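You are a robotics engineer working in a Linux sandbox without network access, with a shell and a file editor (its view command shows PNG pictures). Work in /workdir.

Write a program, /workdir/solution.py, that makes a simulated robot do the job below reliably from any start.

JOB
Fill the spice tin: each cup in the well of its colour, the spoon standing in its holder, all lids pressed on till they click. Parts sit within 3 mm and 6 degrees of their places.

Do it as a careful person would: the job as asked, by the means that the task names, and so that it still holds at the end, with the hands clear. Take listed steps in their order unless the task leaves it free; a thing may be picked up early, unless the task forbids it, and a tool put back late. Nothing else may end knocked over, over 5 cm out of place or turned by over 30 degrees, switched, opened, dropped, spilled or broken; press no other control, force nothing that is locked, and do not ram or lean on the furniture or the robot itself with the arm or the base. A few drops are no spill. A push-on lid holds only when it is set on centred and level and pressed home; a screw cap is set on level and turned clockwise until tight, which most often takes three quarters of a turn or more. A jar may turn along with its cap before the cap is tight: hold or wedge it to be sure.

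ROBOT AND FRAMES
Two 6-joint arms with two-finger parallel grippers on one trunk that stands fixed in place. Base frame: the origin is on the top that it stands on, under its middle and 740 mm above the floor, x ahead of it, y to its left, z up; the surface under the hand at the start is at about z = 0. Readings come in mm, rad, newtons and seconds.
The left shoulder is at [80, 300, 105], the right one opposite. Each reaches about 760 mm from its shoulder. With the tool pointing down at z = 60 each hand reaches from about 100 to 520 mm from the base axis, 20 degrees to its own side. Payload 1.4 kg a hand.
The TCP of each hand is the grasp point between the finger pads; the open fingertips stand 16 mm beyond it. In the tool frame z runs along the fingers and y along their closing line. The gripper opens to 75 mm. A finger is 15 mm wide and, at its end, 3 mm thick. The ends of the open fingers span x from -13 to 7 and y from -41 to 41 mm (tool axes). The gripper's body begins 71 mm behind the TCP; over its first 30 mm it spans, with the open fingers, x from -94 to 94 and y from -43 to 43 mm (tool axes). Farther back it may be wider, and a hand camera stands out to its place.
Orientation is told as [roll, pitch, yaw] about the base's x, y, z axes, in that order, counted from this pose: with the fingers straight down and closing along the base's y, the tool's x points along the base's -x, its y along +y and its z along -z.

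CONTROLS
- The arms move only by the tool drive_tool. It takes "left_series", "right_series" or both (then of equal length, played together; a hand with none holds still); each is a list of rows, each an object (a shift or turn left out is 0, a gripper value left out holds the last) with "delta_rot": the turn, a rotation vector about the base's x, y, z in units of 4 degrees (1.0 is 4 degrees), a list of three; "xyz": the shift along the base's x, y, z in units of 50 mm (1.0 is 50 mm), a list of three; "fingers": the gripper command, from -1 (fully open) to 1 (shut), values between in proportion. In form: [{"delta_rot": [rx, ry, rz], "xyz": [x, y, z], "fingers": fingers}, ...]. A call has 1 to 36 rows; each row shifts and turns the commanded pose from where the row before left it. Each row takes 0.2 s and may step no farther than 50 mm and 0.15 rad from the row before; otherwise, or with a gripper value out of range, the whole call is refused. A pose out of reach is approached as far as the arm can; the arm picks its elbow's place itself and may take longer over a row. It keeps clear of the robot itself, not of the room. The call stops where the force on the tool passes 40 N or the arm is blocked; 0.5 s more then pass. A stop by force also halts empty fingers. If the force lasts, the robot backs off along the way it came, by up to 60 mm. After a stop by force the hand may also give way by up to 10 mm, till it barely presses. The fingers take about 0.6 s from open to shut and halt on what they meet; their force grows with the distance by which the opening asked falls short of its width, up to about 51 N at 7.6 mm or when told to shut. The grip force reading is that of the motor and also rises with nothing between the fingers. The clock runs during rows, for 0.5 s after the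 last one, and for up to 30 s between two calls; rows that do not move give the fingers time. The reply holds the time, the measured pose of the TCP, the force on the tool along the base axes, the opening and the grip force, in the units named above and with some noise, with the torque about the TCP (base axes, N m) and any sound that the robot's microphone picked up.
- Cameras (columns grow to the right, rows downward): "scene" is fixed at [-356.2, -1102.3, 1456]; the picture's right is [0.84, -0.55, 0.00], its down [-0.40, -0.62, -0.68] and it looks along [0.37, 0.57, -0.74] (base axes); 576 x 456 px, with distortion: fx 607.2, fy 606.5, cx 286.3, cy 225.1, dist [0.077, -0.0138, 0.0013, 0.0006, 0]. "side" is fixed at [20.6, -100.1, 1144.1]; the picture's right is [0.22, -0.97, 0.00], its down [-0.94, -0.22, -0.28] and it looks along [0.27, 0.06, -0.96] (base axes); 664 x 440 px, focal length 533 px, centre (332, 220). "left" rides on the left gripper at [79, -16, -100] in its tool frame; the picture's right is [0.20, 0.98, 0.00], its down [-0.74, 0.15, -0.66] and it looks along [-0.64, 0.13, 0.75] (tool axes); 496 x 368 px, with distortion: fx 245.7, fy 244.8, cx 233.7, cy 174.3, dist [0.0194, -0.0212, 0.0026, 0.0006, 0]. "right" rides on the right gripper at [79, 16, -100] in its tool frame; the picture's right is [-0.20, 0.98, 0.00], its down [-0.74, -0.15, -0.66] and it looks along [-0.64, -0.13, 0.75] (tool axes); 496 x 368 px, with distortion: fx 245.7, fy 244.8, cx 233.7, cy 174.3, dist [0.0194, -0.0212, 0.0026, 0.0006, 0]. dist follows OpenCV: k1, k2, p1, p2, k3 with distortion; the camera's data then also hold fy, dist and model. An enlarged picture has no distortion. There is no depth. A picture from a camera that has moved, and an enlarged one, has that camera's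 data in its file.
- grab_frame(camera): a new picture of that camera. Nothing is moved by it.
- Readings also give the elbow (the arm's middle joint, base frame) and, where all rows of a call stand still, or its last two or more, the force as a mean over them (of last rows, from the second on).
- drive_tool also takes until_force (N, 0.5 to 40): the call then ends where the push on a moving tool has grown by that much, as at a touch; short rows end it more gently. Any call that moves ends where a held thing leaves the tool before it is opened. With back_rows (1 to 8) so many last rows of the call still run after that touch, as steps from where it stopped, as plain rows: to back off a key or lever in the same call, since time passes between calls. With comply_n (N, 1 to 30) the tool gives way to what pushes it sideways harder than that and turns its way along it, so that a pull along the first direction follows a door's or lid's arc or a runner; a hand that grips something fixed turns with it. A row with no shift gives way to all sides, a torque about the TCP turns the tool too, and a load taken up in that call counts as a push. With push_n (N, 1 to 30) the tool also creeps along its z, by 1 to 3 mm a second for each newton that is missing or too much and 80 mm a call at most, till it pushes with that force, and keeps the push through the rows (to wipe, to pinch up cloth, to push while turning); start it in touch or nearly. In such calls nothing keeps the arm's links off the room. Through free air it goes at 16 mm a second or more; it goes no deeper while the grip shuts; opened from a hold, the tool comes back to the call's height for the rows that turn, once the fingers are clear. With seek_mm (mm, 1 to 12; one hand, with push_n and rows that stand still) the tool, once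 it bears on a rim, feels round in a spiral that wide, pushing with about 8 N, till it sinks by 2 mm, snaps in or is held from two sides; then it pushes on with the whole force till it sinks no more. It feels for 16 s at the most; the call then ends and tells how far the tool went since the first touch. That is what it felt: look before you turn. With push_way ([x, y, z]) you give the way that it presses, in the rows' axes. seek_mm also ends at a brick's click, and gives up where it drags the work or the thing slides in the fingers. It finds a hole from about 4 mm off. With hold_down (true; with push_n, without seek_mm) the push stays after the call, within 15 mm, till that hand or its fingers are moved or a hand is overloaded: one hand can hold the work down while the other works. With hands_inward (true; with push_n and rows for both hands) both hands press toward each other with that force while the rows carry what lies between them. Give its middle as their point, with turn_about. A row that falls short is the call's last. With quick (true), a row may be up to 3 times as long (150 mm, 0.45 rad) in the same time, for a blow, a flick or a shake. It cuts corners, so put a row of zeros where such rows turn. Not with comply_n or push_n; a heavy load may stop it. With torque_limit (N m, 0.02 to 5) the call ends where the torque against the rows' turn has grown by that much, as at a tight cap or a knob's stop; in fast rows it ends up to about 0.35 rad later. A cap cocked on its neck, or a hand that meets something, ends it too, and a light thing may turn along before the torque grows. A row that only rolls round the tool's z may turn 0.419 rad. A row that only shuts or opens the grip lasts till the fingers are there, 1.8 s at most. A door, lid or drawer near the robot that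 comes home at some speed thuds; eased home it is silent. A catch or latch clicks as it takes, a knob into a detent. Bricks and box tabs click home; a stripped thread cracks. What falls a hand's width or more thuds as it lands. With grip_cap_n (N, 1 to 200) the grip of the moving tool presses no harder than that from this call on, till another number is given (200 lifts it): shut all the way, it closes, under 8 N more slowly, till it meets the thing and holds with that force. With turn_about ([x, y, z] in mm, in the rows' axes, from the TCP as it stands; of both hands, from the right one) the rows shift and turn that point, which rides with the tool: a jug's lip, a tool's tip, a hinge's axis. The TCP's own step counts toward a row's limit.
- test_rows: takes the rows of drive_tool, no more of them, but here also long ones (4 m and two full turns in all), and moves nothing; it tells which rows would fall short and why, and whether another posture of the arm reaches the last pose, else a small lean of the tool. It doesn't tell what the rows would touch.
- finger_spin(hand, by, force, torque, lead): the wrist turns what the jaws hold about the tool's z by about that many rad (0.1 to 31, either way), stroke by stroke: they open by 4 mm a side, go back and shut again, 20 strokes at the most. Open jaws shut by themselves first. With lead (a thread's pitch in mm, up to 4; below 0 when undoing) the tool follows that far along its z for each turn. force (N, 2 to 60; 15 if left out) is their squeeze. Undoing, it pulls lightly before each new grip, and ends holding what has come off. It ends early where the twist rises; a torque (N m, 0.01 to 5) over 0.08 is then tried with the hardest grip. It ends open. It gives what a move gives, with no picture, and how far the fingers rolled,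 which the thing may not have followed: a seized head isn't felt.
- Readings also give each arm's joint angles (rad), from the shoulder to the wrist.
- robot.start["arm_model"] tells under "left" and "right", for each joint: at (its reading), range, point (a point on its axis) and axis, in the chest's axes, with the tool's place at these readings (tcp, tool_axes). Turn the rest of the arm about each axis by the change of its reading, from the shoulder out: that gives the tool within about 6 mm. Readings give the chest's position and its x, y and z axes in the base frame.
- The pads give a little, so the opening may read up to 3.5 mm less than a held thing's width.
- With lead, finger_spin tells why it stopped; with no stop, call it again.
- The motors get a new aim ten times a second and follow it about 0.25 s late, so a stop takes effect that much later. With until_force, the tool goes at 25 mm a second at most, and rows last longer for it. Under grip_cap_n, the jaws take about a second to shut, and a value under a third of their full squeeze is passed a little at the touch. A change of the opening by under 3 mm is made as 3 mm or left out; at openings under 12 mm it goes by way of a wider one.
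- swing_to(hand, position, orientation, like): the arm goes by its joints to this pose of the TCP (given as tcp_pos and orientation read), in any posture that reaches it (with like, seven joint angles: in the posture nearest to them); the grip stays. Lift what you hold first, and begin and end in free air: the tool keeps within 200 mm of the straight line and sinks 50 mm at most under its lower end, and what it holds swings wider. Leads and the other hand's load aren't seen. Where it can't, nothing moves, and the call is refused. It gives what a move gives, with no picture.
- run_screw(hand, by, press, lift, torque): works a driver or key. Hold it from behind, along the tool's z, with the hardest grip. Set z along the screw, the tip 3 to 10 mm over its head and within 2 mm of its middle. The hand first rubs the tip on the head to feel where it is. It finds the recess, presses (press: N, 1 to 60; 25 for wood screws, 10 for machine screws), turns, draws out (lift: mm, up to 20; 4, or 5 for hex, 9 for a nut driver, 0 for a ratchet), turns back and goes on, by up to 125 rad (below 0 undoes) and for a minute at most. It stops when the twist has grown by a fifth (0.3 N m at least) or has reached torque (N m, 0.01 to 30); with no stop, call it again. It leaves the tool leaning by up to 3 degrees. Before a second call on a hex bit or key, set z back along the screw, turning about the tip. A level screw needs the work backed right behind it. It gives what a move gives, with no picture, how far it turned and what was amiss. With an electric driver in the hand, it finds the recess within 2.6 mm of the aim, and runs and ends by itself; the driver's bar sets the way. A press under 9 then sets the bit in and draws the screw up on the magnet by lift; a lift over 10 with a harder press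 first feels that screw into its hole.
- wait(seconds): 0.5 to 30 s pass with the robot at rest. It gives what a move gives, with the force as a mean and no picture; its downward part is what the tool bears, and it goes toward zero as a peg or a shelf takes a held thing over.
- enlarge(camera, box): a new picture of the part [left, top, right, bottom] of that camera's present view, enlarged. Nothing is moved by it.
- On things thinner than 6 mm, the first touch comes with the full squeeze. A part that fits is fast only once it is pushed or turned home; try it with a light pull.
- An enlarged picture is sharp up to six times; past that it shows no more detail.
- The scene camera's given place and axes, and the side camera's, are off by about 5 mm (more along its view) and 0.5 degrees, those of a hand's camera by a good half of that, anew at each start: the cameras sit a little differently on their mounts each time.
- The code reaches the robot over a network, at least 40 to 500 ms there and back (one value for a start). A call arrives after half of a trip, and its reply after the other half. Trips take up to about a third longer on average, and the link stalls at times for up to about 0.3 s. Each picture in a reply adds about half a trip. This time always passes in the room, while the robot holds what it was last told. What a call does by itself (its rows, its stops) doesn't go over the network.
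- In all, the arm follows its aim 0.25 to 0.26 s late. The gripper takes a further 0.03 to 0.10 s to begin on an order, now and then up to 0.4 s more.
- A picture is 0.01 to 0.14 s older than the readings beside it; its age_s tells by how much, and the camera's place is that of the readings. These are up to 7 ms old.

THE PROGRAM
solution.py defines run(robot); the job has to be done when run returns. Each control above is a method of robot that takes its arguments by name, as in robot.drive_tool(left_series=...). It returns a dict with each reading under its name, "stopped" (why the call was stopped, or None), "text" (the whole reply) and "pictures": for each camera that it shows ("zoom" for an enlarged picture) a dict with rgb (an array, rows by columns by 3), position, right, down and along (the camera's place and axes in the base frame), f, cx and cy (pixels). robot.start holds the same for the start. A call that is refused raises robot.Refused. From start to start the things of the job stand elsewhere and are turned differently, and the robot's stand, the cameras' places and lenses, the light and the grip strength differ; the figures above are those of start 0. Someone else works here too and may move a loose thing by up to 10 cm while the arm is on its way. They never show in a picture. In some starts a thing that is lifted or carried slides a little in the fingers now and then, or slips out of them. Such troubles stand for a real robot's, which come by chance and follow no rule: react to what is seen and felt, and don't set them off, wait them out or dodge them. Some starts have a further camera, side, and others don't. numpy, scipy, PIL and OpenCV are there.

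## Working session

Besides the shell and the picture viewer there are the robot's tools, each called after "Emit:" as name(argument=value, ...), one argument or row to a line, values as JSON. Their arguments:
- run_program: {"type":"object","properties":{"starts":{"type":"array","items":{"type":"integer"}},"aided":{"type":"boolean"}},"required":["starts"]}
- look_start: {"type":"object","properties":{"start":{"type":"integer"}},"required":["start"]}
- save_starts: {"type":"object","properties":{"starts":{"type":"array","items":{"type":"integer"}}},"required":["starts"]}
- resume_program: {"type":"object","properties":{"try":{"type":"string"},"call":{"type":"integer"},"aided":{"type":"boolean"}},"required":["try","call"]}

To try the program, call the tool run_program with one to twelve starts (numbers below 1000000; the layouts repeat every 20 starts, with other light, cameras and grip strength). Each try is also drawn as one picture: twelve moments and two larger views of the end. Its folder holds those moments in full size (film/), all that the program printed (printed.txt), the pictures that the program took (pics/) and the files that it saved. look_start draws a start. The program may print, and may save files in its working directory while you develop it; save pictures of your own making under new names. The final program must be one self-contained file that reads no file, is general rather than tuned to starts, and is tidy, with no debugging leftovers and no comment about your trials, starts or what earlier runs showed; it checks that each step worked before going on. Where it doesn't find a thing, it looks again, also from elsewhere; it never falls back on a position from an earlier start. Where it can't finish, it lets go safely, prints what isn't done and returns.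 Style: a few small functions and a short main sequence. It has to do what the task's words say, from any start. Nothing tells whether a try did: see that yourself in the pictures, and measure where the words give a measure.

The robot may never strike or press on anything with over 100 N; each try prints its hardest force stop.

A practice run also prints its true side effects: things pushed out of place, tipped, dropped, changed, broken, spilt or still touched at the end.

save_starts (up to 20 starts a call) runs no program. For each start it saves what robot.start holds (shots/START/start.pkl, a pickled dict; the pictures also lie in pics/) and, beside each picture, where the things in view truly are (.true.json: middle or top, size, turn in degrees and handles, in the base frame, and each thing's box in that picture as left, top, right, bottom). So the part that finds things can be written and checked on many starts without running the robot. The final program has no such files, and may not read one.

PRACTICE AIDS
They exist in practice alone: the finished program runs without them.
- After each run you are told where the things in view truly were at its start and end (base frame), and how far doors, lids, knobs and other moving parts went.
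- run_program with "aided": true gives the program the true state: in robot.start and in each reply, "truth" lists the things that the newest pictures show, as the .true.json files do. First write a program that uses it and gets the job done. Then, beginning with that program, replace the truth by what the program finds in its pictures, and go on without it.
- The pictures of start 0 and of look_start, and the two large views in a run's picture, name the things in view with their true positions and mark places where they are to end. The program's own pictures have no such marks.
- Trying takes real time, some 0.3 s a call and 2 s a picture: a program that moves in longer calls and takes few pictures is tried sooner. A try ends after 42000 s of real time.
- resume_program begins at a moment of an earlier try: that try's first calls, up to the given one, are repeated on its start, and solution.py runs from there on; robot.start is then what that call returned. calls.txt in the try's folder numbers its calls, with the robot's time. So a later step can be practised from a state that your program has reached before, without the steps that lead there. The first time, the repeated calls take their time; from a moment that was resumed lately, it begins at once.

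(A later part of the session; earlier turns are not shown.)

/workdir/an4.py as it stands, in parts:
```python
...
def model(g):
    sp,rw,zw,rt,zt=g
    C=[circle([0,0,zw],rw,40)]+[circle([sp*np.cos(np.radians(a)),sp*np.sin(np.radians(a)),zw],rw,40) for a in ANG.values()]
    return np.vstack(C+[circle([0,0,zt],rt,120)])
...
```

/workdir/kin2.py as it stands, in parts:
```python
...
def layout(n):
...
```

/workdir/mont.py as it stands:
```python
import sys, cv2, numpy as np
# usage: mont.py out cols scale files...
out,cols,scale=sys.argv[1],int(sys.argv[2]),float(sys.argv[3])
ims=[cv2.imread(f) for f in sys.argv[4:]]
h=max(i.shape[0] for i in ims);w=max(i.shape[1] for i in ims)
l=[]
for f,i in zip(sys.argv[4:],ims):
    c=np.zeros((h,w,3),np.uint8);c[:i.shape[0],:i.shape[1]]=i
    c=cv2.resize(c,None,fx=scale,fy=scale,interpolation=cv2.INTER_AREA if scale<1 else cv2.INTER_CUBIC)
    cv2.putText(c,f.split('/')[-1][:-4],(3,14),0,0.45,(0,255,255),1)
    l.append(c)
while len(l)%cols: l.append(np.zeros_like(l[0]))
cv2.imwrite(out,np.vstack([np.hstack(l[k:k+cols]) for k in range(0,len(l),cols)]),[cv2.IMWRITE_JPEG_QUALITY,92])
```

```bash
cd /workdir
mkdir -p src; cat > src/a_arm.py <<'E'
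import itertools

import cv2
import numpy as np
from scipy.ndimage import gaussian_filter1d
from scipy.optimize import least_squares, linear_sum_assignment
from scipy.spatial.transform import Rotation

UP = np.array([0.0, 0.0, 1.0])
DOWN = np.diag([-1.0, 1.0, -1.0])          # tool axes with the fingers straight down
JOINTS = [0, 1, 3, 4, 5, 6]                # the readings that belong to real joints
PLAY = np.array([7, 18, 18, 13, 11, 11]) / 1000   # rad by which friction holds each joint back
FULL_OPEN = 75.0


class Trouble(Exception):
    """A step did not work out."""


def rot(vector):
    return cv2.Rodrigues(np.asarray(vector, float))[0]


def rotvec(matrix):
    return Rotation.from_matrix(matrix).as_rotvec()


def tool_axes(yaw, lean):
    """Tool axes: fingers leaning by `lean` degrees toward `yaw`, closing level across it."""
    return rot(UP * np.radians(yaw)) @ rot([0, -np.radians(lean), 0]) @ DOWN


def heading(degrees):
    return np.array([np.cos(np.radians(degrees)), np.sin(np.radians(degrees)), 0.0])


def bearing(vector):
    return np.degrees(np.arctan2(vector[1], vector[0]))


def wrap(degrees, period=360.0):
    return (degrees + period / 2) % period - period / 2


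def apart(a, b):
    return float(np.hypot(a[0] - b[0], a[1] - b[1]))


def at_height(point, z):
    return np.array([point[0], point[1], z], float)


class Chain:
    """Kinematics of one arm."""

    def __init__(self, model, chest):
        self.rest = np.array(model["at"])[JOINTS]
        self.limits = np.array(model["range"])[JOINTS]
        self.points = np.array(model["point"])[JOINTS] + chest
        axes = np.array(model["axis"])[JOINTS]
        self.axes = axes / np.linalg.norm(axes, axis=1)[:, None]
        self.tcp = np.array(model["tcp"]) + chest
        self.tool = Rotation.from_matrix(np.array(model["tool_axes"]).T).as_matrix()
        self.base = self.points[0]

    def forward(self, q):
        """TCP, tool axes and Jacobian (turns weighted as 200 mm per rad)."""
        turn, shift, points, axes = np.eye(3), np.zeros(3), [], []
        for point, axis, angle in zip(self.points, self.axes, q - self.rest):
            points.append(turn @ point + shift)
            axes.append(turn @ axis)
            turn = turn @ rot(axis * angle)
            shift = points[-1] - turn @ point
        tcp, axes = turn @ self.tcp + shift, np.array(axes)
        return tcp, turn @ self.tool, np.vstack([np.cross(axes, tcp - points).T, 200 * axes.T])

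    def inverse(self, tcp, axes, q=None, margin=0.0):
        """Joint angles for a pose, or None if it is out of reach."""
        if q is None:
            q = self.rest.copy()
            q[0] = self.axes[0, 2] * np.radians(bearing(tcp - self.base))
        for _ in range(30):
            here, now, jacobian = self.forward(q)
            error = np.r_[tcp - here, 200 * rotvec(axes @ now.T)]
            if np.linalg.norm(error) < 0.02:
                return q
            step = np.linalg.solve(jacobian.T @ jacobian + 4 * np.eye(6), jacobian.T @ error)
            q = np.clip(q + step / max(1, 2 * np.abs(step).max()),
                        self.limits[:, 0] + margin, self.limits[:, 1] - margin)
        return None


class Arm:
    """One arm. Poses are true poses: the readings, corrected by what its camera has seen."""

    def __init__(self, robot, side):
        self.robot, self.side = robot, side
        start = robot.start
        self.chain = Chain(start["arm_model"][side], np.array(start["chest position"]))
        self.skew, self.shift = np.eye(3), np.zeros(3)   # true pose against the readings
        self.slack = np.zeros(6)                         # command minus joint angle
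        self.read(start)

    def read(self, reply):
        self.reply = reply
        self.read_tcp = np.array(reply[self.side + "_tcp_pos"])
        self.read_axes = Rotation.from_euler("xyz", reply[self.side + "_orientation"]).as_matrix() @ DOWN
        self.width = reply[self.side + "_grip_width"]
        self.force = np.array(reply.get(self.side + "_mean force", reply[self.side + "_contact_force"]))
        coarse = np.array(reply[self.side + "_joint angles"])[JOINTS]
        here, _, jacobian = self.chain.forward(coarse)
        self.q = coarse + np.linalg.pinv(jacobian[:3]) @ (self.read_tcp - here)

    @property
    def tcp(self):
        return self.read_tcp + self.shift

    @property
    def axes(self):
        return self.skew @ self.read_axes

    def joints_for(self, tcp, axes, near=None, margin=0.0):
        return self.chain.inverse(tcp - self.shift, self.skew.T @ axes, near, margin)

    def drive(self, commands, opening=None, rest=0, **options):
        """Play joint commands as rows; keep track of the slack in each joint."""
        before, command = self.q, self.q + self.slack
        last, rows = self.chain.forward(command), []
        for target in commands:
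            pose = self.chain.forward(target)
            shift, turn = pose[0] - last[0], rotvec(pose[1] @ last[1].T)
            parts = int(max(np.linalg.norm(shift) / 48, np.linalg.norm(turn) / 0.145)) + 1
            rows += [{"xyz": list(shift / 50 / parts), "delta_rot": list(np.degrees(turn) / 4 / parts)}] * parts
            last, command = pose, target
        rows += [{"xyz": [0, 0, 0]}] * rest
        if opening is not None:
            rows = [dict(row, fingers=float(np.clip(1 - 2 * opening / FULL_OPEN, -1, 1))) for row in rows]
        for first in range(0, len(rows), 36):
            reply = self.robot.drive_tool(**{self.side + "_series": rows[first:first + 36]}, **options)
            self.read(reply)
            if reply["stopped"]:
                self.slack = np.zeros(6)
                return reply
        self.slack = command - self.q
        return reply

    def follow(self, path, rest=1, **options):
        """Go through joint postures, leading each joint by its friction."""
        commands, last, lead = [], self.q, self.slack.copy()
        for q in path:
            moves = np.abs(q - last) > 0.001
            lead = np.where(moves, np.sign(q - last) * PLAY, lead)
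            last = np.where(moves, q, last)
            commands.append(last + lead)
        before = self.q
        reply = self.drive(commands, rest=rest, **options)
        slid = (np.abs(self.q - before) > 0.01) & (np.abs(self.q - path[-1]) < 0.05)
        self.slack += np.where(slid, 0.3 * (lead - self.slack), 0)
        return reply

    def line(self, tcp, axes=None, pace=20.0, **options):
        """Move straight to a pose, `pace` mm to a row."""
        axes = self.axes if axes is None else axes
        turn = rotvec(axes @ self.axes.T)
        count = int(max(np.linalg.norm(tcp - self.tcp) / pace, np.linalg.norm(turn) / 0.1)) + 1
        path = [self.q]
        for part in np.arange(1, count + 1) / count:
            path.append(self.joints_for(self.tcp + part * (tcp - self.tcp), rot(part * turn) @ self.axes, path[-1]))
            if path[-1] is None:
                raise Trouble(f"the {self.side} hand cannot reach {np.round(tcp)}")
        return self.follow(path[1:], **options)

    def swing(self, tcp, axes, pace=35.0):
        """Move by the joints to a pose in free air."""
        goal = self.joints_for(tcp, axes)
        if goal is None:
            raise Trouble(f"the {self.side} hand cannot reach {np.round(tcp)}")
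        count = int(max(np.linalg.norm(tcp - self.tcp) / pace, np.abs(goal - self.q).max() / 0.11)) + 2
        return self.follow([self.q + (goal - self.q) * part for part in np.arange(1, count + 1) / count], rest=2)

    def settle(self, tcp, axes, within=0.6, tries=6):
        """Nudge the joints till the readings say that the TCP is there."""
        for _ in range(tries):
            turn = rotvec(axes @ self.axes.T)
            if np.linalg.norm(tcp - self.tcp) < within and np.linalg.norm(turn) < 0.012:
                return
            self.line(tcp, axes if np.linalg.norm(turn) > 0.008 else self.axes)

    def grip(self, opening, **options):
        return self.drive([], opening=opening, rest=4, **options)
E
cat > src/z_dev.py <<'E'


import pickle
LOG=[]
class Spy:
    """dev only: records every call"""
    def __init__(s,robot): s.r=robot; s.start=robot.start; s.Refused=robot.Refused; s.tag=''
    def __getattr__(s,name):
        f=getattr(s.r,name)
        def call(**kw):
            r=f(**kw)
            LOG.append(dict(name=name,kw=kw,tag=s.tag,r={k:v for k,v in r.items()}))
            return r
        return call
    def save(s,**extra): pickle.dump(dict(log=LOG,start=s.start,**extra),open('log.pkl','wb'))
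E
cat src/a_arm.py src/z_dev.py > solution.py; cat >> solution.py <<'E'
def run(robot):
    robot=Spy(robot)
    L,R=Arm(robot,'left'),Arm(robot,'right')
    T={t['name']:np.array(t['centre']) for t in robot.start['truth']}
    def go(A,p,yaw,lean):
        p=np.array(p,float);A.swing(p,tool_axes(yaw,lean));e=[np.linalg.norm(p-A.tcp)]
        for k in range(6):
            n=len(LOG);A.settle(p,tool_axes(yaw,lean),tries=1)
            if n==len(LOG):break
            e.append(np.linalg.norm(p-A.tcp))
        print(A.side,p,np.round(e,1),np.round(A.slack*1000),np.round(A.force,1))
    def zoom(A,X,half,tag):
        robot.tag=tag
        p=robot.grab_frame(camera=A.side)['pictures'][A.side]
        Y=np.array([p['right'],p['down'],p['along']])@(X-p['position']);u,v=p['cx']+p['f']*Y[0]/Y[2],p['cy']+p['f']*Y[1]/Y[2];h=half*p['f']/Y[2]
        robot.enlarge(camera=A.side,box=[int(max(0,u-h*1.35)),int(max(0,v-h)),int(min(496,u+h*1.35)),int(min(368,v+h))])
    try:
        sp=T['little brass spoon']
        go(L,[400,300,150],0,20)
        go(L,sp+[20,0,90],0,40);zoom(L,sp,45,'spoon')
        go(L,sp+[0,-10,80],-90,40);zoom(L,sp,45,'spoon')
        go(L,sp+[0,0,90],0,15);zoom(L,sp,45,'spoon')
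        lid=sp+[0,-92,-14]
        go(L,lid+[0,0,70],0,10);zoom(L,lid,45,'lid')
        go(L,lid+[0,0,85],0,35);zoom(L,lid,45,'lid')
        cup=T['chilli cup']
        go(L,cup+[0,0,85],0,10);zoom(L,cup,50,'cup')
        go(L,cup+[-20,0,90],-60,40);zoom(L,cup,50,'cup')
        go(R,[340,-300,150],0,15)
        big=T['round spice tin']+[-40,-380,0]
        go(R,big+[0,0,130],-30,20);zoom(R,big,120,'big')
        go(R,big+[0,0,90],-30,30);zoom(R,big,50,'big')
        go(R,[330,-300,200],0,30)
        go(R,[330,-130,190],90,45)
        for yaw in (0,90):
            go(L,[330,130,150],yaw,5 if yaw else 10);zoom(R,L.tcp+[0,0,80],130,'hand');zoom(R,L.tcp+[0,0,10],40,'tip')
            LOG[-1]['L']=(L.tcp,L.axes)
        for w in (56,30,12,0):
            L.grip(w);print(w,L.width);robot.tag='fing';robot.enlarge(camera='left',box=[150,90,330,224])
    finally: robot.save()
E
```

```text
(no output)
```

Emit:
run_program(
  starts=[3],
  aided=true,
)

```text
start 3: the program crashed; ended at 15 s after 14 calls; force stops 0; side effects: none; picture: runs/005_start3/film.png
truly, at the start (base frame, mm): round spice tin middle [388.0, -107.0, 25.0], turned -91.0 degrees; little brass spoon middle [445.0, 349.0, 30.0], turned -89.0 degrees; mustard cup middle [240.0, 71.0, 25.0], turned -89.0 degrees; masoor cup middle [239.0, 163.0, 25.0], turned -89.0 degrees; turmeric cup middle [238.0, 255.0, 25.0], turned -89.0 degrees; fennel cup middle [237.0, 347.0, 25.0], turned -89.0 degrees; cumin cup middle [344.0, 72.0, 25.0], turned -89.0 degrees; chilli cup middle [343.0, 164.0, 25.0], turned -89.0 degrees; urad cup middle [342.0, 256.0, 25.0], turned -89.0 degrees; clear cup lid middle [341.0, 348.0, 16.0], turned -89.0 degrees; clear cup lid middle [448.0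, 73.0, 16.0], turned -89.0 degrees; clear cup lid middle [447.0, 165.0, 16.0], turned -89.0 degrees; clear cup lid middle [446.0, 257.0, 16.0], turned -89.0 degrees; clear cup lid middle [251.0, -276.0, 16.0], turned -90.0 degrees; clear cup lid middle [355.0, -277.0, 16.0], turned -90.0 degrees; clear cup lid middle [459.0, -277.0, 16.0], turned -90.0 degrees
truly, at the end (base frame, mm): round spice tin middle [388.0, -107.0, 25.0], turned -91.0 degrees; little brass spoon middle [445.0, 349.0, 30.0], turned -89.0 degrees; mustard cup middle [240.0, 71.0, 25.0], turned -89.0 degrees; masoor cup middle [239.0, 163.0, 25.0], turned -89.0 degrees; turmeric cup middle [238.0, 255.0, 25.0], turned -89.0 degrees; fennel cup middle [237.0, 347.0, 25.0], turned -89.0 degrees; cumin cup middle [344.0, 72.0, 25.0], turned -89.0 degrees; chilli cup middle [343.0, 164.0, 25.0], turned -89.0 degrees; urad cup middle [342.0, 256.0, 25.0], turned -89.0 degrees; clear cup lid middle [341.0, 348.0, 16.0], turned -89.0 degrees; clear cup lid middle [448.0, 73.0, 16.0], turned -89.0 degrees; clear cup lid middle [447.0, 165.0, 16.0], turned -89.0 degrees; clear cup lid middle [446.0, 257.0, 16.0], turned -89.0 degrees; clear cup lid middle [251.0, -276.0, 16.0], turned -90.0 degrees; clear cup lid middle [355.0, -277.0, 16.0], turned -90.0 degrees; clear cup lid middle [459.0, -277.0, 16.0], turned -90.0 degrees
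left [400. 300. 150.] [1.9 2.  2.  1.  0.5] [ -4. -18. -20.  14.  -6.  -5.] [-0.5 -0.5 -2.1]
left [465. 349. 120.] [3.1 1.6 2.6 1.9 2.7 1.7 3.8] [ -3. -17.  13. -14.   7.   4.] [ 3.  -0.4  2.1]
Traceback (most recent call last):
  File "solution.py", line 226, in run
    go(L,sp+[0,-10,80],-90,40);zoom(L,sp,45,'spoon')
    ~~^^^^^^^^^^^^^^^^^^^^^^^^
  File "solution.py", line 211, in go
    p=np.array(p,float);A.swing(p,tool_axes(yaw,lean));e=[np.linalg.norm(p-A.tcp)]
                        ~~~~~~~^^^^^^^^^^^^^^^^^^^^^^^
  File "solution.py", line 177, in swing
    raise Trouble(f"the {self.side} hand cannot reach {np.round(tcp)}")
<run_path>.Trouble: the left hand cannot reach [445. 339. 110.]
```

```bash
cd /workdir; cat src/a_arm.py src/z_dev.py > solution.py; cat >> solution.py <<'E'
def run(robot):
    robot=Spy(robot)
    R=Arm(robot,'right');out=[]
    try:
        R.swing(np.array([380,-200,110.]),tool_axes(30,12))
        for j in range(5):
            seq=[]
            steps=[0.05]+[0.002]*14+[-2*PLAY[j]*.6]+[-0.002]*16+[2*PLAY[j]+.002,-2*PLAY[j]-.002]*3+[0,0]
            for d in steps:
                c=R.q+R.slack;c[j]+=d
                R.drive([c],rest=1)
                seq.append((c.copy(),R.q.copy(),R.tcp.copy()))
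            J=R.chain.forward(R.q)[2][:3,j];p0=seq[0][2]
            print('j',j,'lever',np.linalg.norm(J).round())
            print(' c',np.round([(s[0][j]-seq[0][1][j])*1000 for s in seq]).astype(int).tolist())
            print(' q',np.round([(s[1][j]-seq[0][1][j])*1000 for s in seq]).astype(int).tolist())
            print(' t',np.round([(s[2]-p0)@J/(J@J)*1000 for s in seq],1).tolist())
            print(' other moved',np.round(np.ptp([s[1] for s in seq],axis=0)*1000))
    finally: robot.save()
E
```

```text
(no output)
```

Emit:
run_program(
  starts=[3],
)

```text
start 3: the program ran to its end; ended at 210 s after 201 calls; force stops 0; side effects: none; picture: runs/006_start3/film.png
truly, at the start (base frame, mm): round spice tin middle [388.0, -107.0, 25.0], turned -91.0 degrees; little brass spoon middle [445.0, 349.0, 30.0], turned -89.0 degrees; mustard cup middle [240.0, 71.0, 25.0], turned -89.0 degrees; masoor cup middle [239.0, 163.0, 25.0], turned -89.0 degrees; turmeric cup middle [238.0, 255.0, 25.0], turned -89.0 degrees; fennel cup middle [237.0, 347.0, 25.0], turned -89.0 degrees; cumin cup middle [344.0, 72.0, 25.0], turned -89.0 degrees; chilli cup middle [343.0, 164.0, 25.0], turned -89.0 degrees; urad cup middle [342.0, 256.0, 25.0], turned -89.0 degrees; clear cup lid middle [341.0, 348.0, 16.0], turned -89.0 degrees; clear cup lid middle [448.0, 73.0, 16.0], turned -89.0 degrees; clear cup lid middle [447.0, 165.0, 16.0], turned -89.0 degrees; clear cup lid middle [446.0, 257.0, 16.0], turned -89.0 degrees; clear cup lid middle [251.0, -276.0, 16.0], turned -90.0 degrees; clear cup lid middle [355.0, -277.0, 16.0], turned -90.0 degrees; clear cup lid middle [459.0, -277.0, 16.0], turned -90.0 degrees
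truly, at the end (base frame, mm): round spice tin middle [388.0, -107.0, 25.0], turned -91.0 degrees; little brass spoon middle [445.0, 349.0, 30.0], turned -89.0 degrees; mustard cup middle [240.0, 71.0, 25.0], turned -89.0 degrees; masoor cup middle [239.0, 163.0, 25.0], turned -89.0 degrees; turmeric cup middle [238.0, 255.0, 25.0], turned -89.0 degrees; fennel cup middle [237.0, 347.0, 25.0], turned -89.0 degrees; cumin cup middle [344.0, 72.0, 25.0], turned -89.0 degrees; chilli cup middle [343.0, 164.0, 25.0], turned -89.0 degrees; urad cup middle [342.0, 256.0, 25.0], turned -89.0 degrees; clear cup lid middle [341.0, 348.0, 16.0], turned -89.0 degrees; clear cup lid middle [448.0, 73.0, 16.0], turned -89.0 degrees; clear cup lid middle [447.0, 165.0, 16.0], turned -89.0 degrees; clear cup lid middle [446.0, 257.0, 16.0], turned -89.0 degrees; clear cup lid middle [251.0, -276.0, 16.0], turned -90.0 degrees; clear cup lid middle [355.0, -277.0, 16.0], turned -90.0 degrees; clear cup lid middle [459.0, -277.0, 16.0], turned -90.0 degrees
3.9, 1.2, -4.2, 1.6, -3.8, 1.9, -3.9, -3.9, -3.9]
 other moved [25.  1.  1.  1.  3.  4.]
j 1 lever 313.0
 c [20, 22, 24, 26, 28, 30, 32, 34, 36, 38, 40, 42, 44, 46, 48, 27, 25, 23, 21, 19, 17, 15, 13, 11, 9, 7, 5, 3, 1, -1, -3, -5, 33, -5, 33, -5, 33, -5, -5, -5]
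 q [0, 0, 2, 1, 1, 3, 3, 10, 11, 11, 12, 33, 33, 33, 33, 32, 32, 32, 31, 31, 31, 31, 31, 29, 29, 29, 29, 29, 16, 16, 16, 16, 18, 17, 16, 14, 16, 10, 9, 9]
 t [0.0, -0.0, 1.9, 2.9, 6.7, 9.0, 9.0, 15.4, 15.7, 16.0, 17.3, 37.4, 37.4, 37.4, 37.4, 36.7, 36.4, 36.4, 36.1, 36.1, 36.1, 36.1, 36.1, 34.5, 34.5, 34.5, 34.5, 34.2, 21.4, 21.4, 21.4, 21.1, 23.0, 21.4, 21.1, 19.2, 20.5, 15.4, 14.4, 14.4]
 other moved [ 3. 33.  8.  5.  4.  1.]
j 2 lever 364.0
 c [10, 12, 14, 16, 18, 20, 22, 24, 26, 28, 30, 32, 34, 36, 38, 16, 14, 12, 10, 8, 6, 4, 2, 0, -2, -4, -6, -8, -10, -12, -14, -16, 22, -16, 22, -16, 22, -16, -16, -16]
 q [0, 1, 5, 5, 10, 10, 10, 17, 19, 19, 19, 25, 25, 25, 31, 30, 27, 25, 26, 26, 24, 21, 15, 15, 15, 14, 13, 10, 8, 2, 2, 2, 15, 2, 13, 3, 15, 2, 2, 2]
 t [0.0, 0.9, 4.5, 4.8, 10.3, 10.4, 10.3, 17.0, 18.9, 18.9, 18.9, 25.0, 25.2, 25.2, 30.8, 30.3, 27.2, 26.1, 25.8, 25.8, 23.9, 20.8, 14.9, 14.9, 14.9, 14.7, 13.7, 10.4, 7.8, 2.7, 2.5, 2.5, 15.6, 2.5, 13.3, 3.6, 15.7, 2.2, 2.2, 2.2]
 other moved [ 1.  1. 31.  1.  2.  0.]
j 3 lever 244.0
 c [18, 20, 22, 24, 26, 28, 30, 32, 34, 36, 38, 40, 42, 44, 46, 30, 28, 26, 24, 22, 20, 18, 16, 14, 12, 10, 8, 6, 4, 2, 0, -2, 26, -2, 26, -2, 26, -2, -2, -2]
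 q [0, 1, 3, 7, 13, 13, 16, 16, 16, 15, 27, 28, 28, 28, 28, 27, 27, 27, 27, 27, 27, 26, 26, 26, 17, 17, 17, 17, 12, 11, 11, 11, 15, 7, 12, 7, 13, 9, 8, 8]
 t [0.0, 1.8, 3.2, 7.4, 13.7, 13.8, 16.4, 16.5, 16.5, 16.9, 27.9, 28.5, 28.5, 28.5, 28.6, 28.1, 27.7, 27.6, 27.6, 27.2, 27.2, 20.7, 20.7, 20.6, 12.3, 12.3, 12.3, 12.3, 6.8, 6.0, 6.0, 6.0, 9.4, 1.3, 7.1, 2.2, 8.2, 3.1, 2.6, 2.6]
 other moved [ 2.  1.  7. 28.  1.  0.]
j 4 lever 167.0
 c [12, 14, 16, 18, 20, 22, 24, 26, 28, 30, 32, 34, 36, 38, 40, 27, 25, 23, 21, 19, 17, 15, 13, 11, 9, 7, 5, 3, 1, -1, -3, -5, 19, -5, 19, -5, 19, -5, -5, -5]
 q [0, 5, 5, 12, 12, 12, 17, 17, 17, 22, 22, 22, 28, 28, 33, 31, 31, 31, 28, 28, 28, 28, 22, 22, 22, 17, 17, 12, 12, 12, 8, 7, 10, 5, 12, 7, 10, 5, 5, 5]
 t [0.0, 7.1, 7.1, 10.7, 11.3, 12.0, 16.9, 17.7, 18.2, 21.4, 21.6, 22.8, 27.1, 28.7, 33.1, 31.1, 31.1, 31.1, 28.2, 27.5, 26.4, 26.4, 19.9, 19.3, 19.3, 17.2, 16.6, 12.9, 11.6, 11.6, 6.9, 6.2, 10.1, 5.0, 10.2, 5.0, 10.1, 3.7, 3.7, 3.7]
 other moved [ 2.  2.  1.  5. 33.  1.]
```

```bash
cd /workdir; cat $(ls -d runs/* | tail -1)/printed.txt
```

```text
j 0 lever 334.0
 c [4, 6, 8, 10, 12, 14, 16, 18, 20, 22, 24, 26, 28, 30, 32, 24, 22, 20, 18, 16, 14, 12, 10, 8, 6, 4, 2, 0, -2, -4, -6, -8, 8, -8, 8, -8, 8, -8, -8, -8]
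 q [0, 0, 1, 1, 4, 4, 8, 8, 8, 13, 13, 16, 16, 21, 21, 20, 18, 16, 15, 15, 15, 15, 14, 10, 10, 10, 6, 5, 1, 1, 0, -4, 1, -4, 2, -4, 2, -4, -4, -4]
 t [0.0, 0.4, 0.4, 0.9, 4.1, 4.1, 8.6, 9.0, 9.0, 13.5, 14.0, 17.3, 17.3, 22.0, 22.0, 20.4, 18.8, 16.8, 15.8, 15.8, 15.5, 14.9, 14.0, 10.2, 10.2, 9.3, 5.7, 5.0, 0.8, 0.8, -0.5, -3.9, 1.2, -4.2, 1.6, -3.8, 1.9, -3.9, -3.9, -3.9]
 other moved [25.  1.  1.  1.  3.  4.]
j 1 lever 313.0
 c [20, 22, 24, 26, 28, 30, 32, 34, 36, 38, 40, 42, 44, 46, 48, 27, 25, 23, 21, 19, 17, 15, 13, 11, 9, 7, 5, 3, 1, -1, -3, -5, 33, -5, 33, -5, 33, -5, -5, -5]
 q [0, 0, 2, 1, 1, 3, 3, 10, 11, 11, 12, 33, 33, 33, 33, 32, 32, 32, 31, 31, 31, 31, 31, 29, 29, 29, 29, 29, 16, 16, 16, 16, 18, 17, 16, 14, 16, 10, 9, 9]
 t [0.0, -0.0, 1.9, 2.9, 6.7, 9.0, 9.0, 15.4, 15.7, 16.0, 17.3, 37.4, 37.4, 37.4, 37.4, 36.7, 36.4, 36.4, 36.1, 36.1, 36.1, 36.1, 36.1, 34.5, 34.5, 34.5, 34.5, 34.2, 21.4, 21.4, 21.4, 21.1, 23.0, 21.4, 21.1, 19.2, 20.5, 15.4, 14.4, 14.4]
 other moved [ 3. 33.  8.  5.  4.  1.]
j 2 lever 364.0
 c [10, 12, 14, 16, 18, 20, 22, 24, 26, 28, 30, 32, 34, 36, 38, 16, 14, 12, 10, 8, 6, 4, 2, 0, -2, -4, -6, -8, -10, -12, -14, -16, 22, -16, 22, -16, 22, -16, -16, -16]
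 q [0, 1, 5, 5, 10, 10, 10, 17, 19, 19, 19, 25, 25, 25, 31, 30, 27, 25, 26, 26, 24, 21, 15, 15, 15, 14, 13, 10, 8, 2, 2, 2, 15, 2, 13, 3, 15, 2, 2, 2]
 t [0.0, 0.9, 4.5, 4.8, 10.3, 10.4, 10.3, 17.0, 18.9, 18.9, 18.9, 25.0, 25.2, 25.2, 30.8, 30.3, 27.2, 26.1, 25.8, 25.8, 23.9, 20.8, 14.9, 14.9, 14.9, 14.7, 13.7, 10.4, 7.8, 2.7, 2.5, 2.5, 15.6, 2.5, 13.3, 3.6, 15.7, 2.2, 2.2, 2.2]
 other moved [ 1.  1. 31.  1.  2.  0.]
j 3 lever 244.0
 c [18, 20, 22, 24, 26, 28, 30, 32, 34, 36, 38, 40, 42, 44, 46, 30, 28, 26, 24, 22, 20, 18, 16, 14, 12, 10, 8, 6, 4, 2, 0, -2, 26, -2, 26, -2, 26, -2, -2, -2]
 q [0, 1, 3, 7, 13, 13, 16, 16, 16, 15, 27, 28, 28, 28, 28, 27, 27, 27, 27, 27, 27, 26, 26, 26, 17, 17, 17, 17, 12, 11, 11, 11, 15, 7, 12, 7, 13, 9, 8, 8]
 t [0.0, 1.8, 3.2, 7.4, 13.7, 13.8, 16.4, 16.5, 16.5, 16.9, 27.9, 28.5, 28.5, 28.5, 28.6, 28.1, 27.7, 27.6, 27.6, 27.2, 27.2, 20.7, 20.7, 20.6, 12.3, 12.3, 12.3, 12.3, 6.8, 6.0, 6.0, 6.0, 9.4, 1.3, 7.1, 2.2, 8.2, 3.1, 2.6, 2.6]
 other moved [ 2.  1.  7. 28.  1.  0.]
j 4 lever 167.0
 c [12, 14, 16, 18, 20, 22, 24, 26, 28, 30, 32, 34, 36, 38, 40, 27, 25, 23, 21, 19, 17, 15, 13, 11, 9, 7, 5, 3, 1, -1, -3, -5, 19, -5, 19, -5, 19, -5, -5, -5]
 q [0, 5, 5, 12, 12, 12, 17, 17, 17, 22, 22, 22, 28, 28, 33, 31, 31, 31, 28, 28, 28, 28, 22, 22, 22, 17, 17, 12, 12, 12, 8, 7, 10, 5, 12, 7, 10, 5, 5, 5]
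 t [0.0, 7.1, 7.1, 10.7, 11.3, 12.0, 16.9, 17.7, 18.2, 21.4, 21.6, 22.8, 27.1, 28.7, 33.1, 31.1, 31.1, 31.1, 28.2, 27.5, 26.4, 26.4, 19.9, 19.3, 19.3, 17.2, 16.6, 12.9, 11.6, 11.6, 6.9, 6.2, 10.1, 5.0, 10.2, 5.0, 10.1, 3.7, 3.7, 3.7]
 other moved [ 2.  2.  1.  5. 33.  1.]
```

```bash
cd /workdir
python3 - <<'E'
s=open('src/a_arm.py').read()
a=s.index("    def settle(");b=s.index("    def grip(")
s=s[:a]+'''    def land(self, tcp, axes, rise=12.0, rows=3):
        """Come down on a pose in one run, from a little above; joints that creep would jump."""
        goal = self.joints_for(tcp, axes, self.q)
        above = self.joints_for(tcp + rise * UP, axes, goal)
        if goal is None or above is None:
            raise Trouble(f"the {self.side} hand cannot reach {np.round(tcp)}")
        way = np.where(goal - above < -0.004, -1, 1)
        above = goal - way * np.maximum(way * (goal - above), 0.014)
        lead = np.where(way == self.way, self.lead, way * PLAY)
        back = above - way * PLAY
        commands = [back, back] + [above + lead + (goal - above) * k / rows for k in range(rows + 1)]
        reply = self.drive(commands, rest=1)
        self.way, self.lead = way, lead + self.gain * (self.slack - lead)
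        return reply

'''+s[b:]
s=s.replace("        self.read(start)\n","        self.way, self.lead, self.gain = np.ones(6), PLAY, 0.7\n        self.read(start)\n",1)
open('src/a_arm.py','w').write(s)
E
cat src/a_arm.py src/z_dev.py > solution.py; cat >> solution.py <<'E'
def run(robot):
    robot=Spy(robot)
    L,R=Arm(robot,'left'),Arm(robot,'right')
    T={t['name']:np.array(t['centre']) for t in robot.start['truth']}
    def go(A,p,yaw,lean): A.swing(np.array(p,float),tool_axes(yaw,lean))
    def zoom(A,X,half,tag):
        robot.tag=tag
        p=robot.grab_frame(camera=A.side)['pictures'][A.side]
        Y=np.array([p['right'],p['down'],p['along']])@(X-p['position']);u,v=p['cx']+p['f']*Y[0]/Y[2],p['cy']+p['f']*Y[1]/Y[2];h=half*p['f']/Y[2]
        robot.enlarge(camera=A.side,box=[int(max(0,u-h*1.35)),int(max(0,v-h)),int(min(496,u+h*1.35)),int(min(368,v+h))])
    try:
        rng=np.random.default_rng(0)
        for rise,rows in ((12,3),(12,1),(20,2),(12,6),(7,1)):
          for p0,yaw in (([380,-200,100.],30),([430,-90,100.],-30)):
            go(R,p0,yaw,18);E=[]
            for k in range(8):
                p=p0+rng.uniform(-3,3,3);R.land(p,tool_axes(yaw,18),rise,rows);E.append(R.tcp-p)
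            print(rise,rows,np.round(np.linalg.norm(E,axis=1),1),np.round(np.std(E[2:],axis=0),2),np.round(R.lead*1000))
        go(R,[340,-300,150],0,15)
        sp=T['little brass spoon']
        go(L,[400,300,150],0,20)
        go(L,sp+[20,0,90],0,40);zoom(L,sp,45,'spoon')
        go(L,sp+[0,-10,80],-60,40);zoom(L,sp,45,'spoon')
        go(L,sp+[0,0,90],0,15);zoom(L,sp,45,'spoon')
        lid=sp+[0,-92,-14]
        go(L,lid+[0,0,70],0,10);zoom(L,lid,45,'lid')
        go(L,lid+[0,0,85],0,35);zoom(L,lid,45,'lid')
        cup=T['chilli cup']
        go(L,cup+[0,0,85],0,10);zoom(L,cup,50,'cup')
        go(L,cup+[-20,0,90],-60,40);zoom(L,cup,50,'cup')
        big=T['round spice tin']+[-40,-350,0]
        go(R,big+[0,0,130],-30,20);zoom(R,big,120,'big')
        go(R,big+[0,0,90],-30,30);zoom(R,big,50,'big')
        go(R,[330,-300,200],0,30)
        go(R,[300,-110,180],70,45)
        for yaw in (-20,-110):
            go(L,[300,170,140],yaw,10);zoom(R,L.tcp+[0,0,80],130,'hand');zoom(R,L.tcp+[0,0,10],40,'tip')
            LOG[-1]['L']=(L.tcp,L.axes)
        for w in (56,30,12,0):
            L.grip(w);print(w,L.width);robot.tag='fing';robot.enlarge(camera='left',box=[150,90,330,224])
    finally: robot.save()
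E
```

```text
(no output)
```

Emit:
run_program(
  starts=[3],
  aided=true,
)

```text
start 3: the program ran to its end; ended at 248 s after 139 calls; force stops 0; side effects: none; picture: runs/007_start3/film.png
truly, at the start (base frame, mm): round spice tin middle [388.0, -107.0, 25.0], turned -91.0 degrees; little brass spoon middle [445.0, 349.0, 30.0], turned -89.0 degrees; mustard cup middle [240.0, 71.0, 25.0], turned -89.0 degrees; masoor cup middle [239.0, 163.0, 25.0], turned -89.0 degrees; turmeric cup middle [238.0, 255.0, 25.0], turned -89.0 degrees; fennel cup middle [237.0, 347.0, 25.0], turned -89.0 degrees; cumin cup middle [344.0, 72.0, 25.0], turned -89.0 degrees; chilli cup middle [343.0, 164.0, 25.0], turned -89.0 degrees; urad cup middle [342.0, 256.0, 25.0], turned -89.0 degrees; clear cup lid middle [341.0, 348.0, 16.0], turned -89.0 degrees; clear cup lid middle [448.0, 73.0, 16.0], turned -89.0 degrees; clear cup lid middle [447.0, 165.0, 16.0], turned -89.0 degrees; clear cup lid middle [446.0, 257.0, 16.0], turned -89.0 degrees; clear cup lid middle [251.0, -276.0, 16.0], turned -90.0 degrees; clear cup lid middle [355.0, -277.0, 16.0], turned -90.0 degrees; clear cup lid middle [459.0, -277.0, 16.0], turned -90.0 degrees
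truly, at the end (base frame, mm): round spice tin middle [388.0, -107.0, 25.0], turned -91.0 degrees; little brass spoon middle [445.0, 349.0, 30.0], turned -89.0 degrees; mustard cup middle [240.0, 71.0, 25.0], turned -89.0 degrees; masoor cup middle [239.0, 163.0, 25.0], turned -89.0 degrees; turmeric cup middle [238.0, 255.0, 25.0], turned -89.0 degrees; fennel cup middle [237.0, 347.0, 25.0], turned -89.0 degrees; cumin cup middle [344.0, 72.0, 25.0], turned -89.0 degrees; chilli cup middle [343.0, 164.0, 25.0], turned -89.0 degrees; urad cup middle [342.0, 256.0, 25.0], turned -89.0 degrees; clear cup lid middle [341.0, 348.0, 16.0], turned -89.0 degrees; clear cup lid middle [448.0, 73.0, 16.0], turned -89.0 degrees; clear cup lid middle [447.0, 165.0, 16.0], turned -89.0 degrees; clear cup lid middle [446.0, 257.0, 16.0], turned -89.0 degrees; clear cup lid middle [251.0, -276.0, 16.0], turned -90.0 degrees; clear cup lid middle [355.0, -277.0, 16.0], turned -90.0 degrees; clear cup lid middle [459.0, -277.0, 16.0], turned -90.0 degrees
12 3 [1.5 0.7 0.8 0.5 0.7 0.6 0.7 0.8] [0.44 0.45 0.21] [  7.  16.  14. -16.   8.  15.]
12 3 [3.7 0.9 1.2 0.7 1.2 0.3 0.9 0.7] [0.42 0.27 0.63] [  4. -32.  20. -18.   9.  12.]
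12 1 [3.  0.9 2.1 0.8 1.4 0.8 0.6 0.5] [0.95 0.51 0.34] [  8.  12.  21. -21.  10.  18.]
12 1 [1.2 2.7 1.4 2.  1.8 1.4 1.  0.8] [0.58 0.71 0.9 ] [  7. -32.  24. -22.  13.  13.]
20 2 [2.9 2.4 0.8 1.1 0.9 0.6 0.8 1.4] [0.66 0.53 0.47] [  7.  17.  12. -14.  10.  14.]
20 2 [1.7 3.  1.3 0.6 0.4 0.6 0.9 0.4] [0.33 0.49 0.44] [  8. -32.  24. -20.  12.  16.]
12 6 [2.3 1.6 0.4 1.  0.9 0.4 0.6 0.3] [0.27 0.35 0.46] [ 10.  18.  13. -11.  12.  18.]
12 6 [1.  3.5 1.3 1.1 2.  0.7 0.9 0.4] [0.47 0.39 0.98] [  9. -31.  26. -21.  10.  13.]
7 1 [4.6 1.2 0.8 0.3 0.8 0.7 0.6 1.2] [0.5  0.48 0.32] [  7.  16.  18. -18.   9.  16.]
7 1 [0.6 1.3 2.9 0.9 1.3 3.  0.5 2. ] [0.8  0.28 1.77] [  4.  18.  12. -14.   8.   8.]
56 55.9
30 29.9
12 12.0
0 0.0
```

```bash
cd /workdir; F=($(ls runs/007_start3/pics/*zoom.png)); echo ${#F[@]}; python3 mont.py pics/m.jpg 4 1 ${F[@]:0:16}
```

```text
17
```

View /workdir/pics/m.jpg

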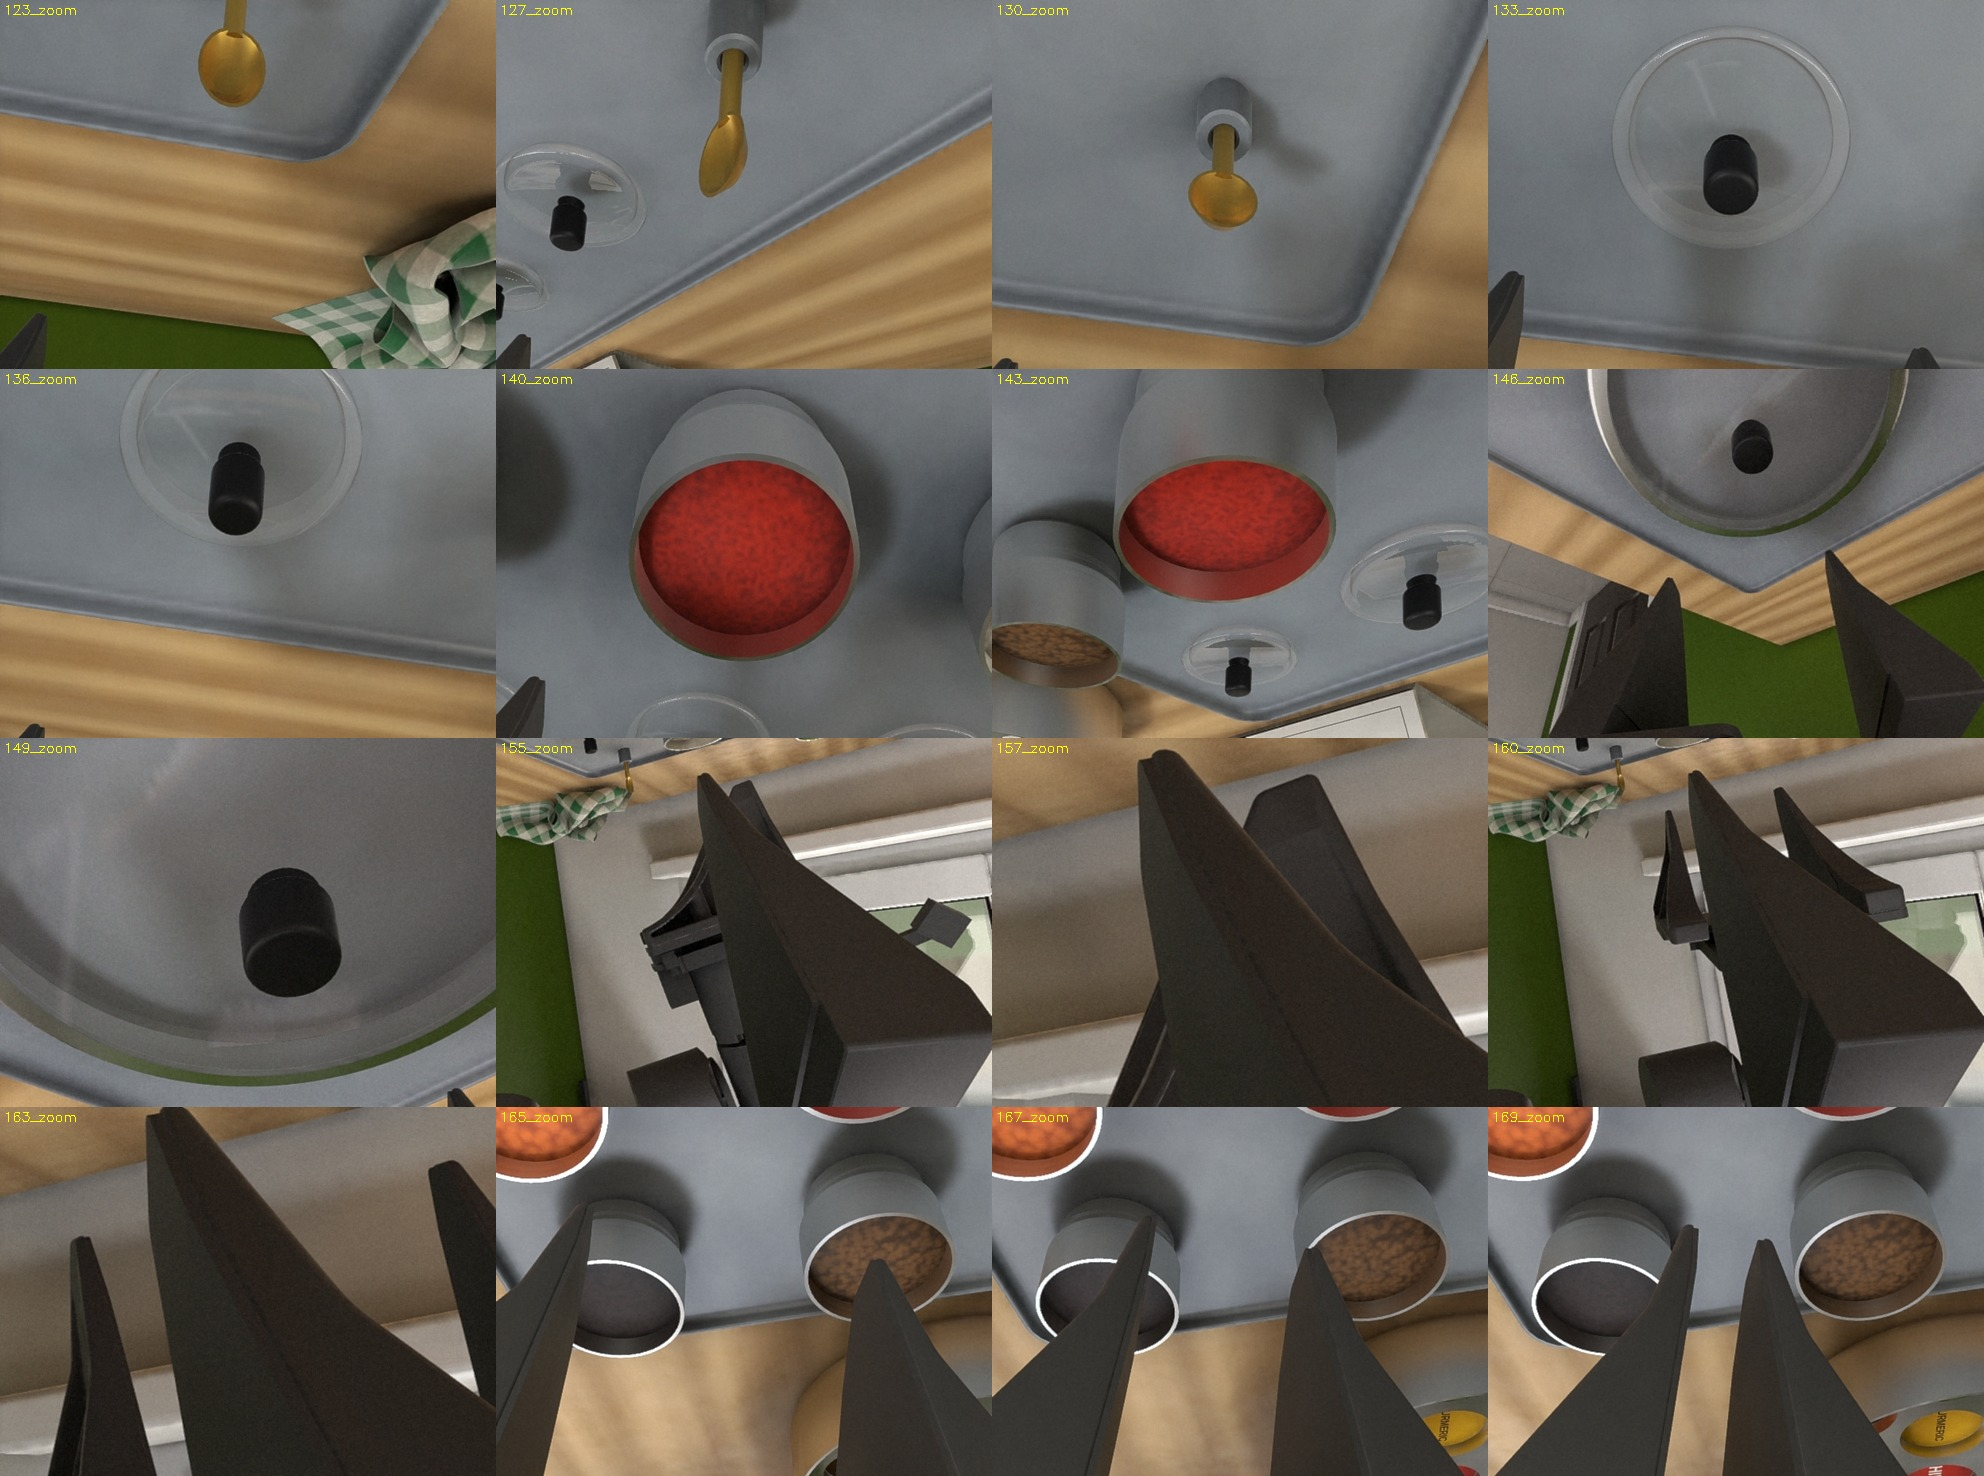

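```bash
cd /workdir
cat src/a_arm.py src/z_dev.py > solution.py; cat >> solution.py <<'E'
def run(robot):
    robot=Spy(robot)
    L,R=Arm(robot,'left'),Arm(robot,'right')
    def go(A,p,yaw,lean): A.swing(np.array(p,float),tool_axes(yaw,lean))
    try:
        for A,poses in ((L,[(310,330,145,-70),(290,160,145,-70),(250,10,130,-70)]),(R,[(310,-150,145,70),(330,-340,145,70),(310,-260,145,-70),(290,-430,145,-70),(250,-570,130,-70)])):
            for k,(x,y,z,yaw) in enumerate(poses):
                go(A,[x,y,z],yaw,8);robot.tag='survey';robot.grab_frame(camera=A.side)
                if k==1:
                    robot.tag='fing'
                    for w in (20,75):
                        A.grip(w);robot.enlarge(camera=A.side,box=[145,100,345,248])
            go(A,[300,420 if A is L else -450,140],0,10)
    finally: robot.save()
E
```

```text
(no output)
```

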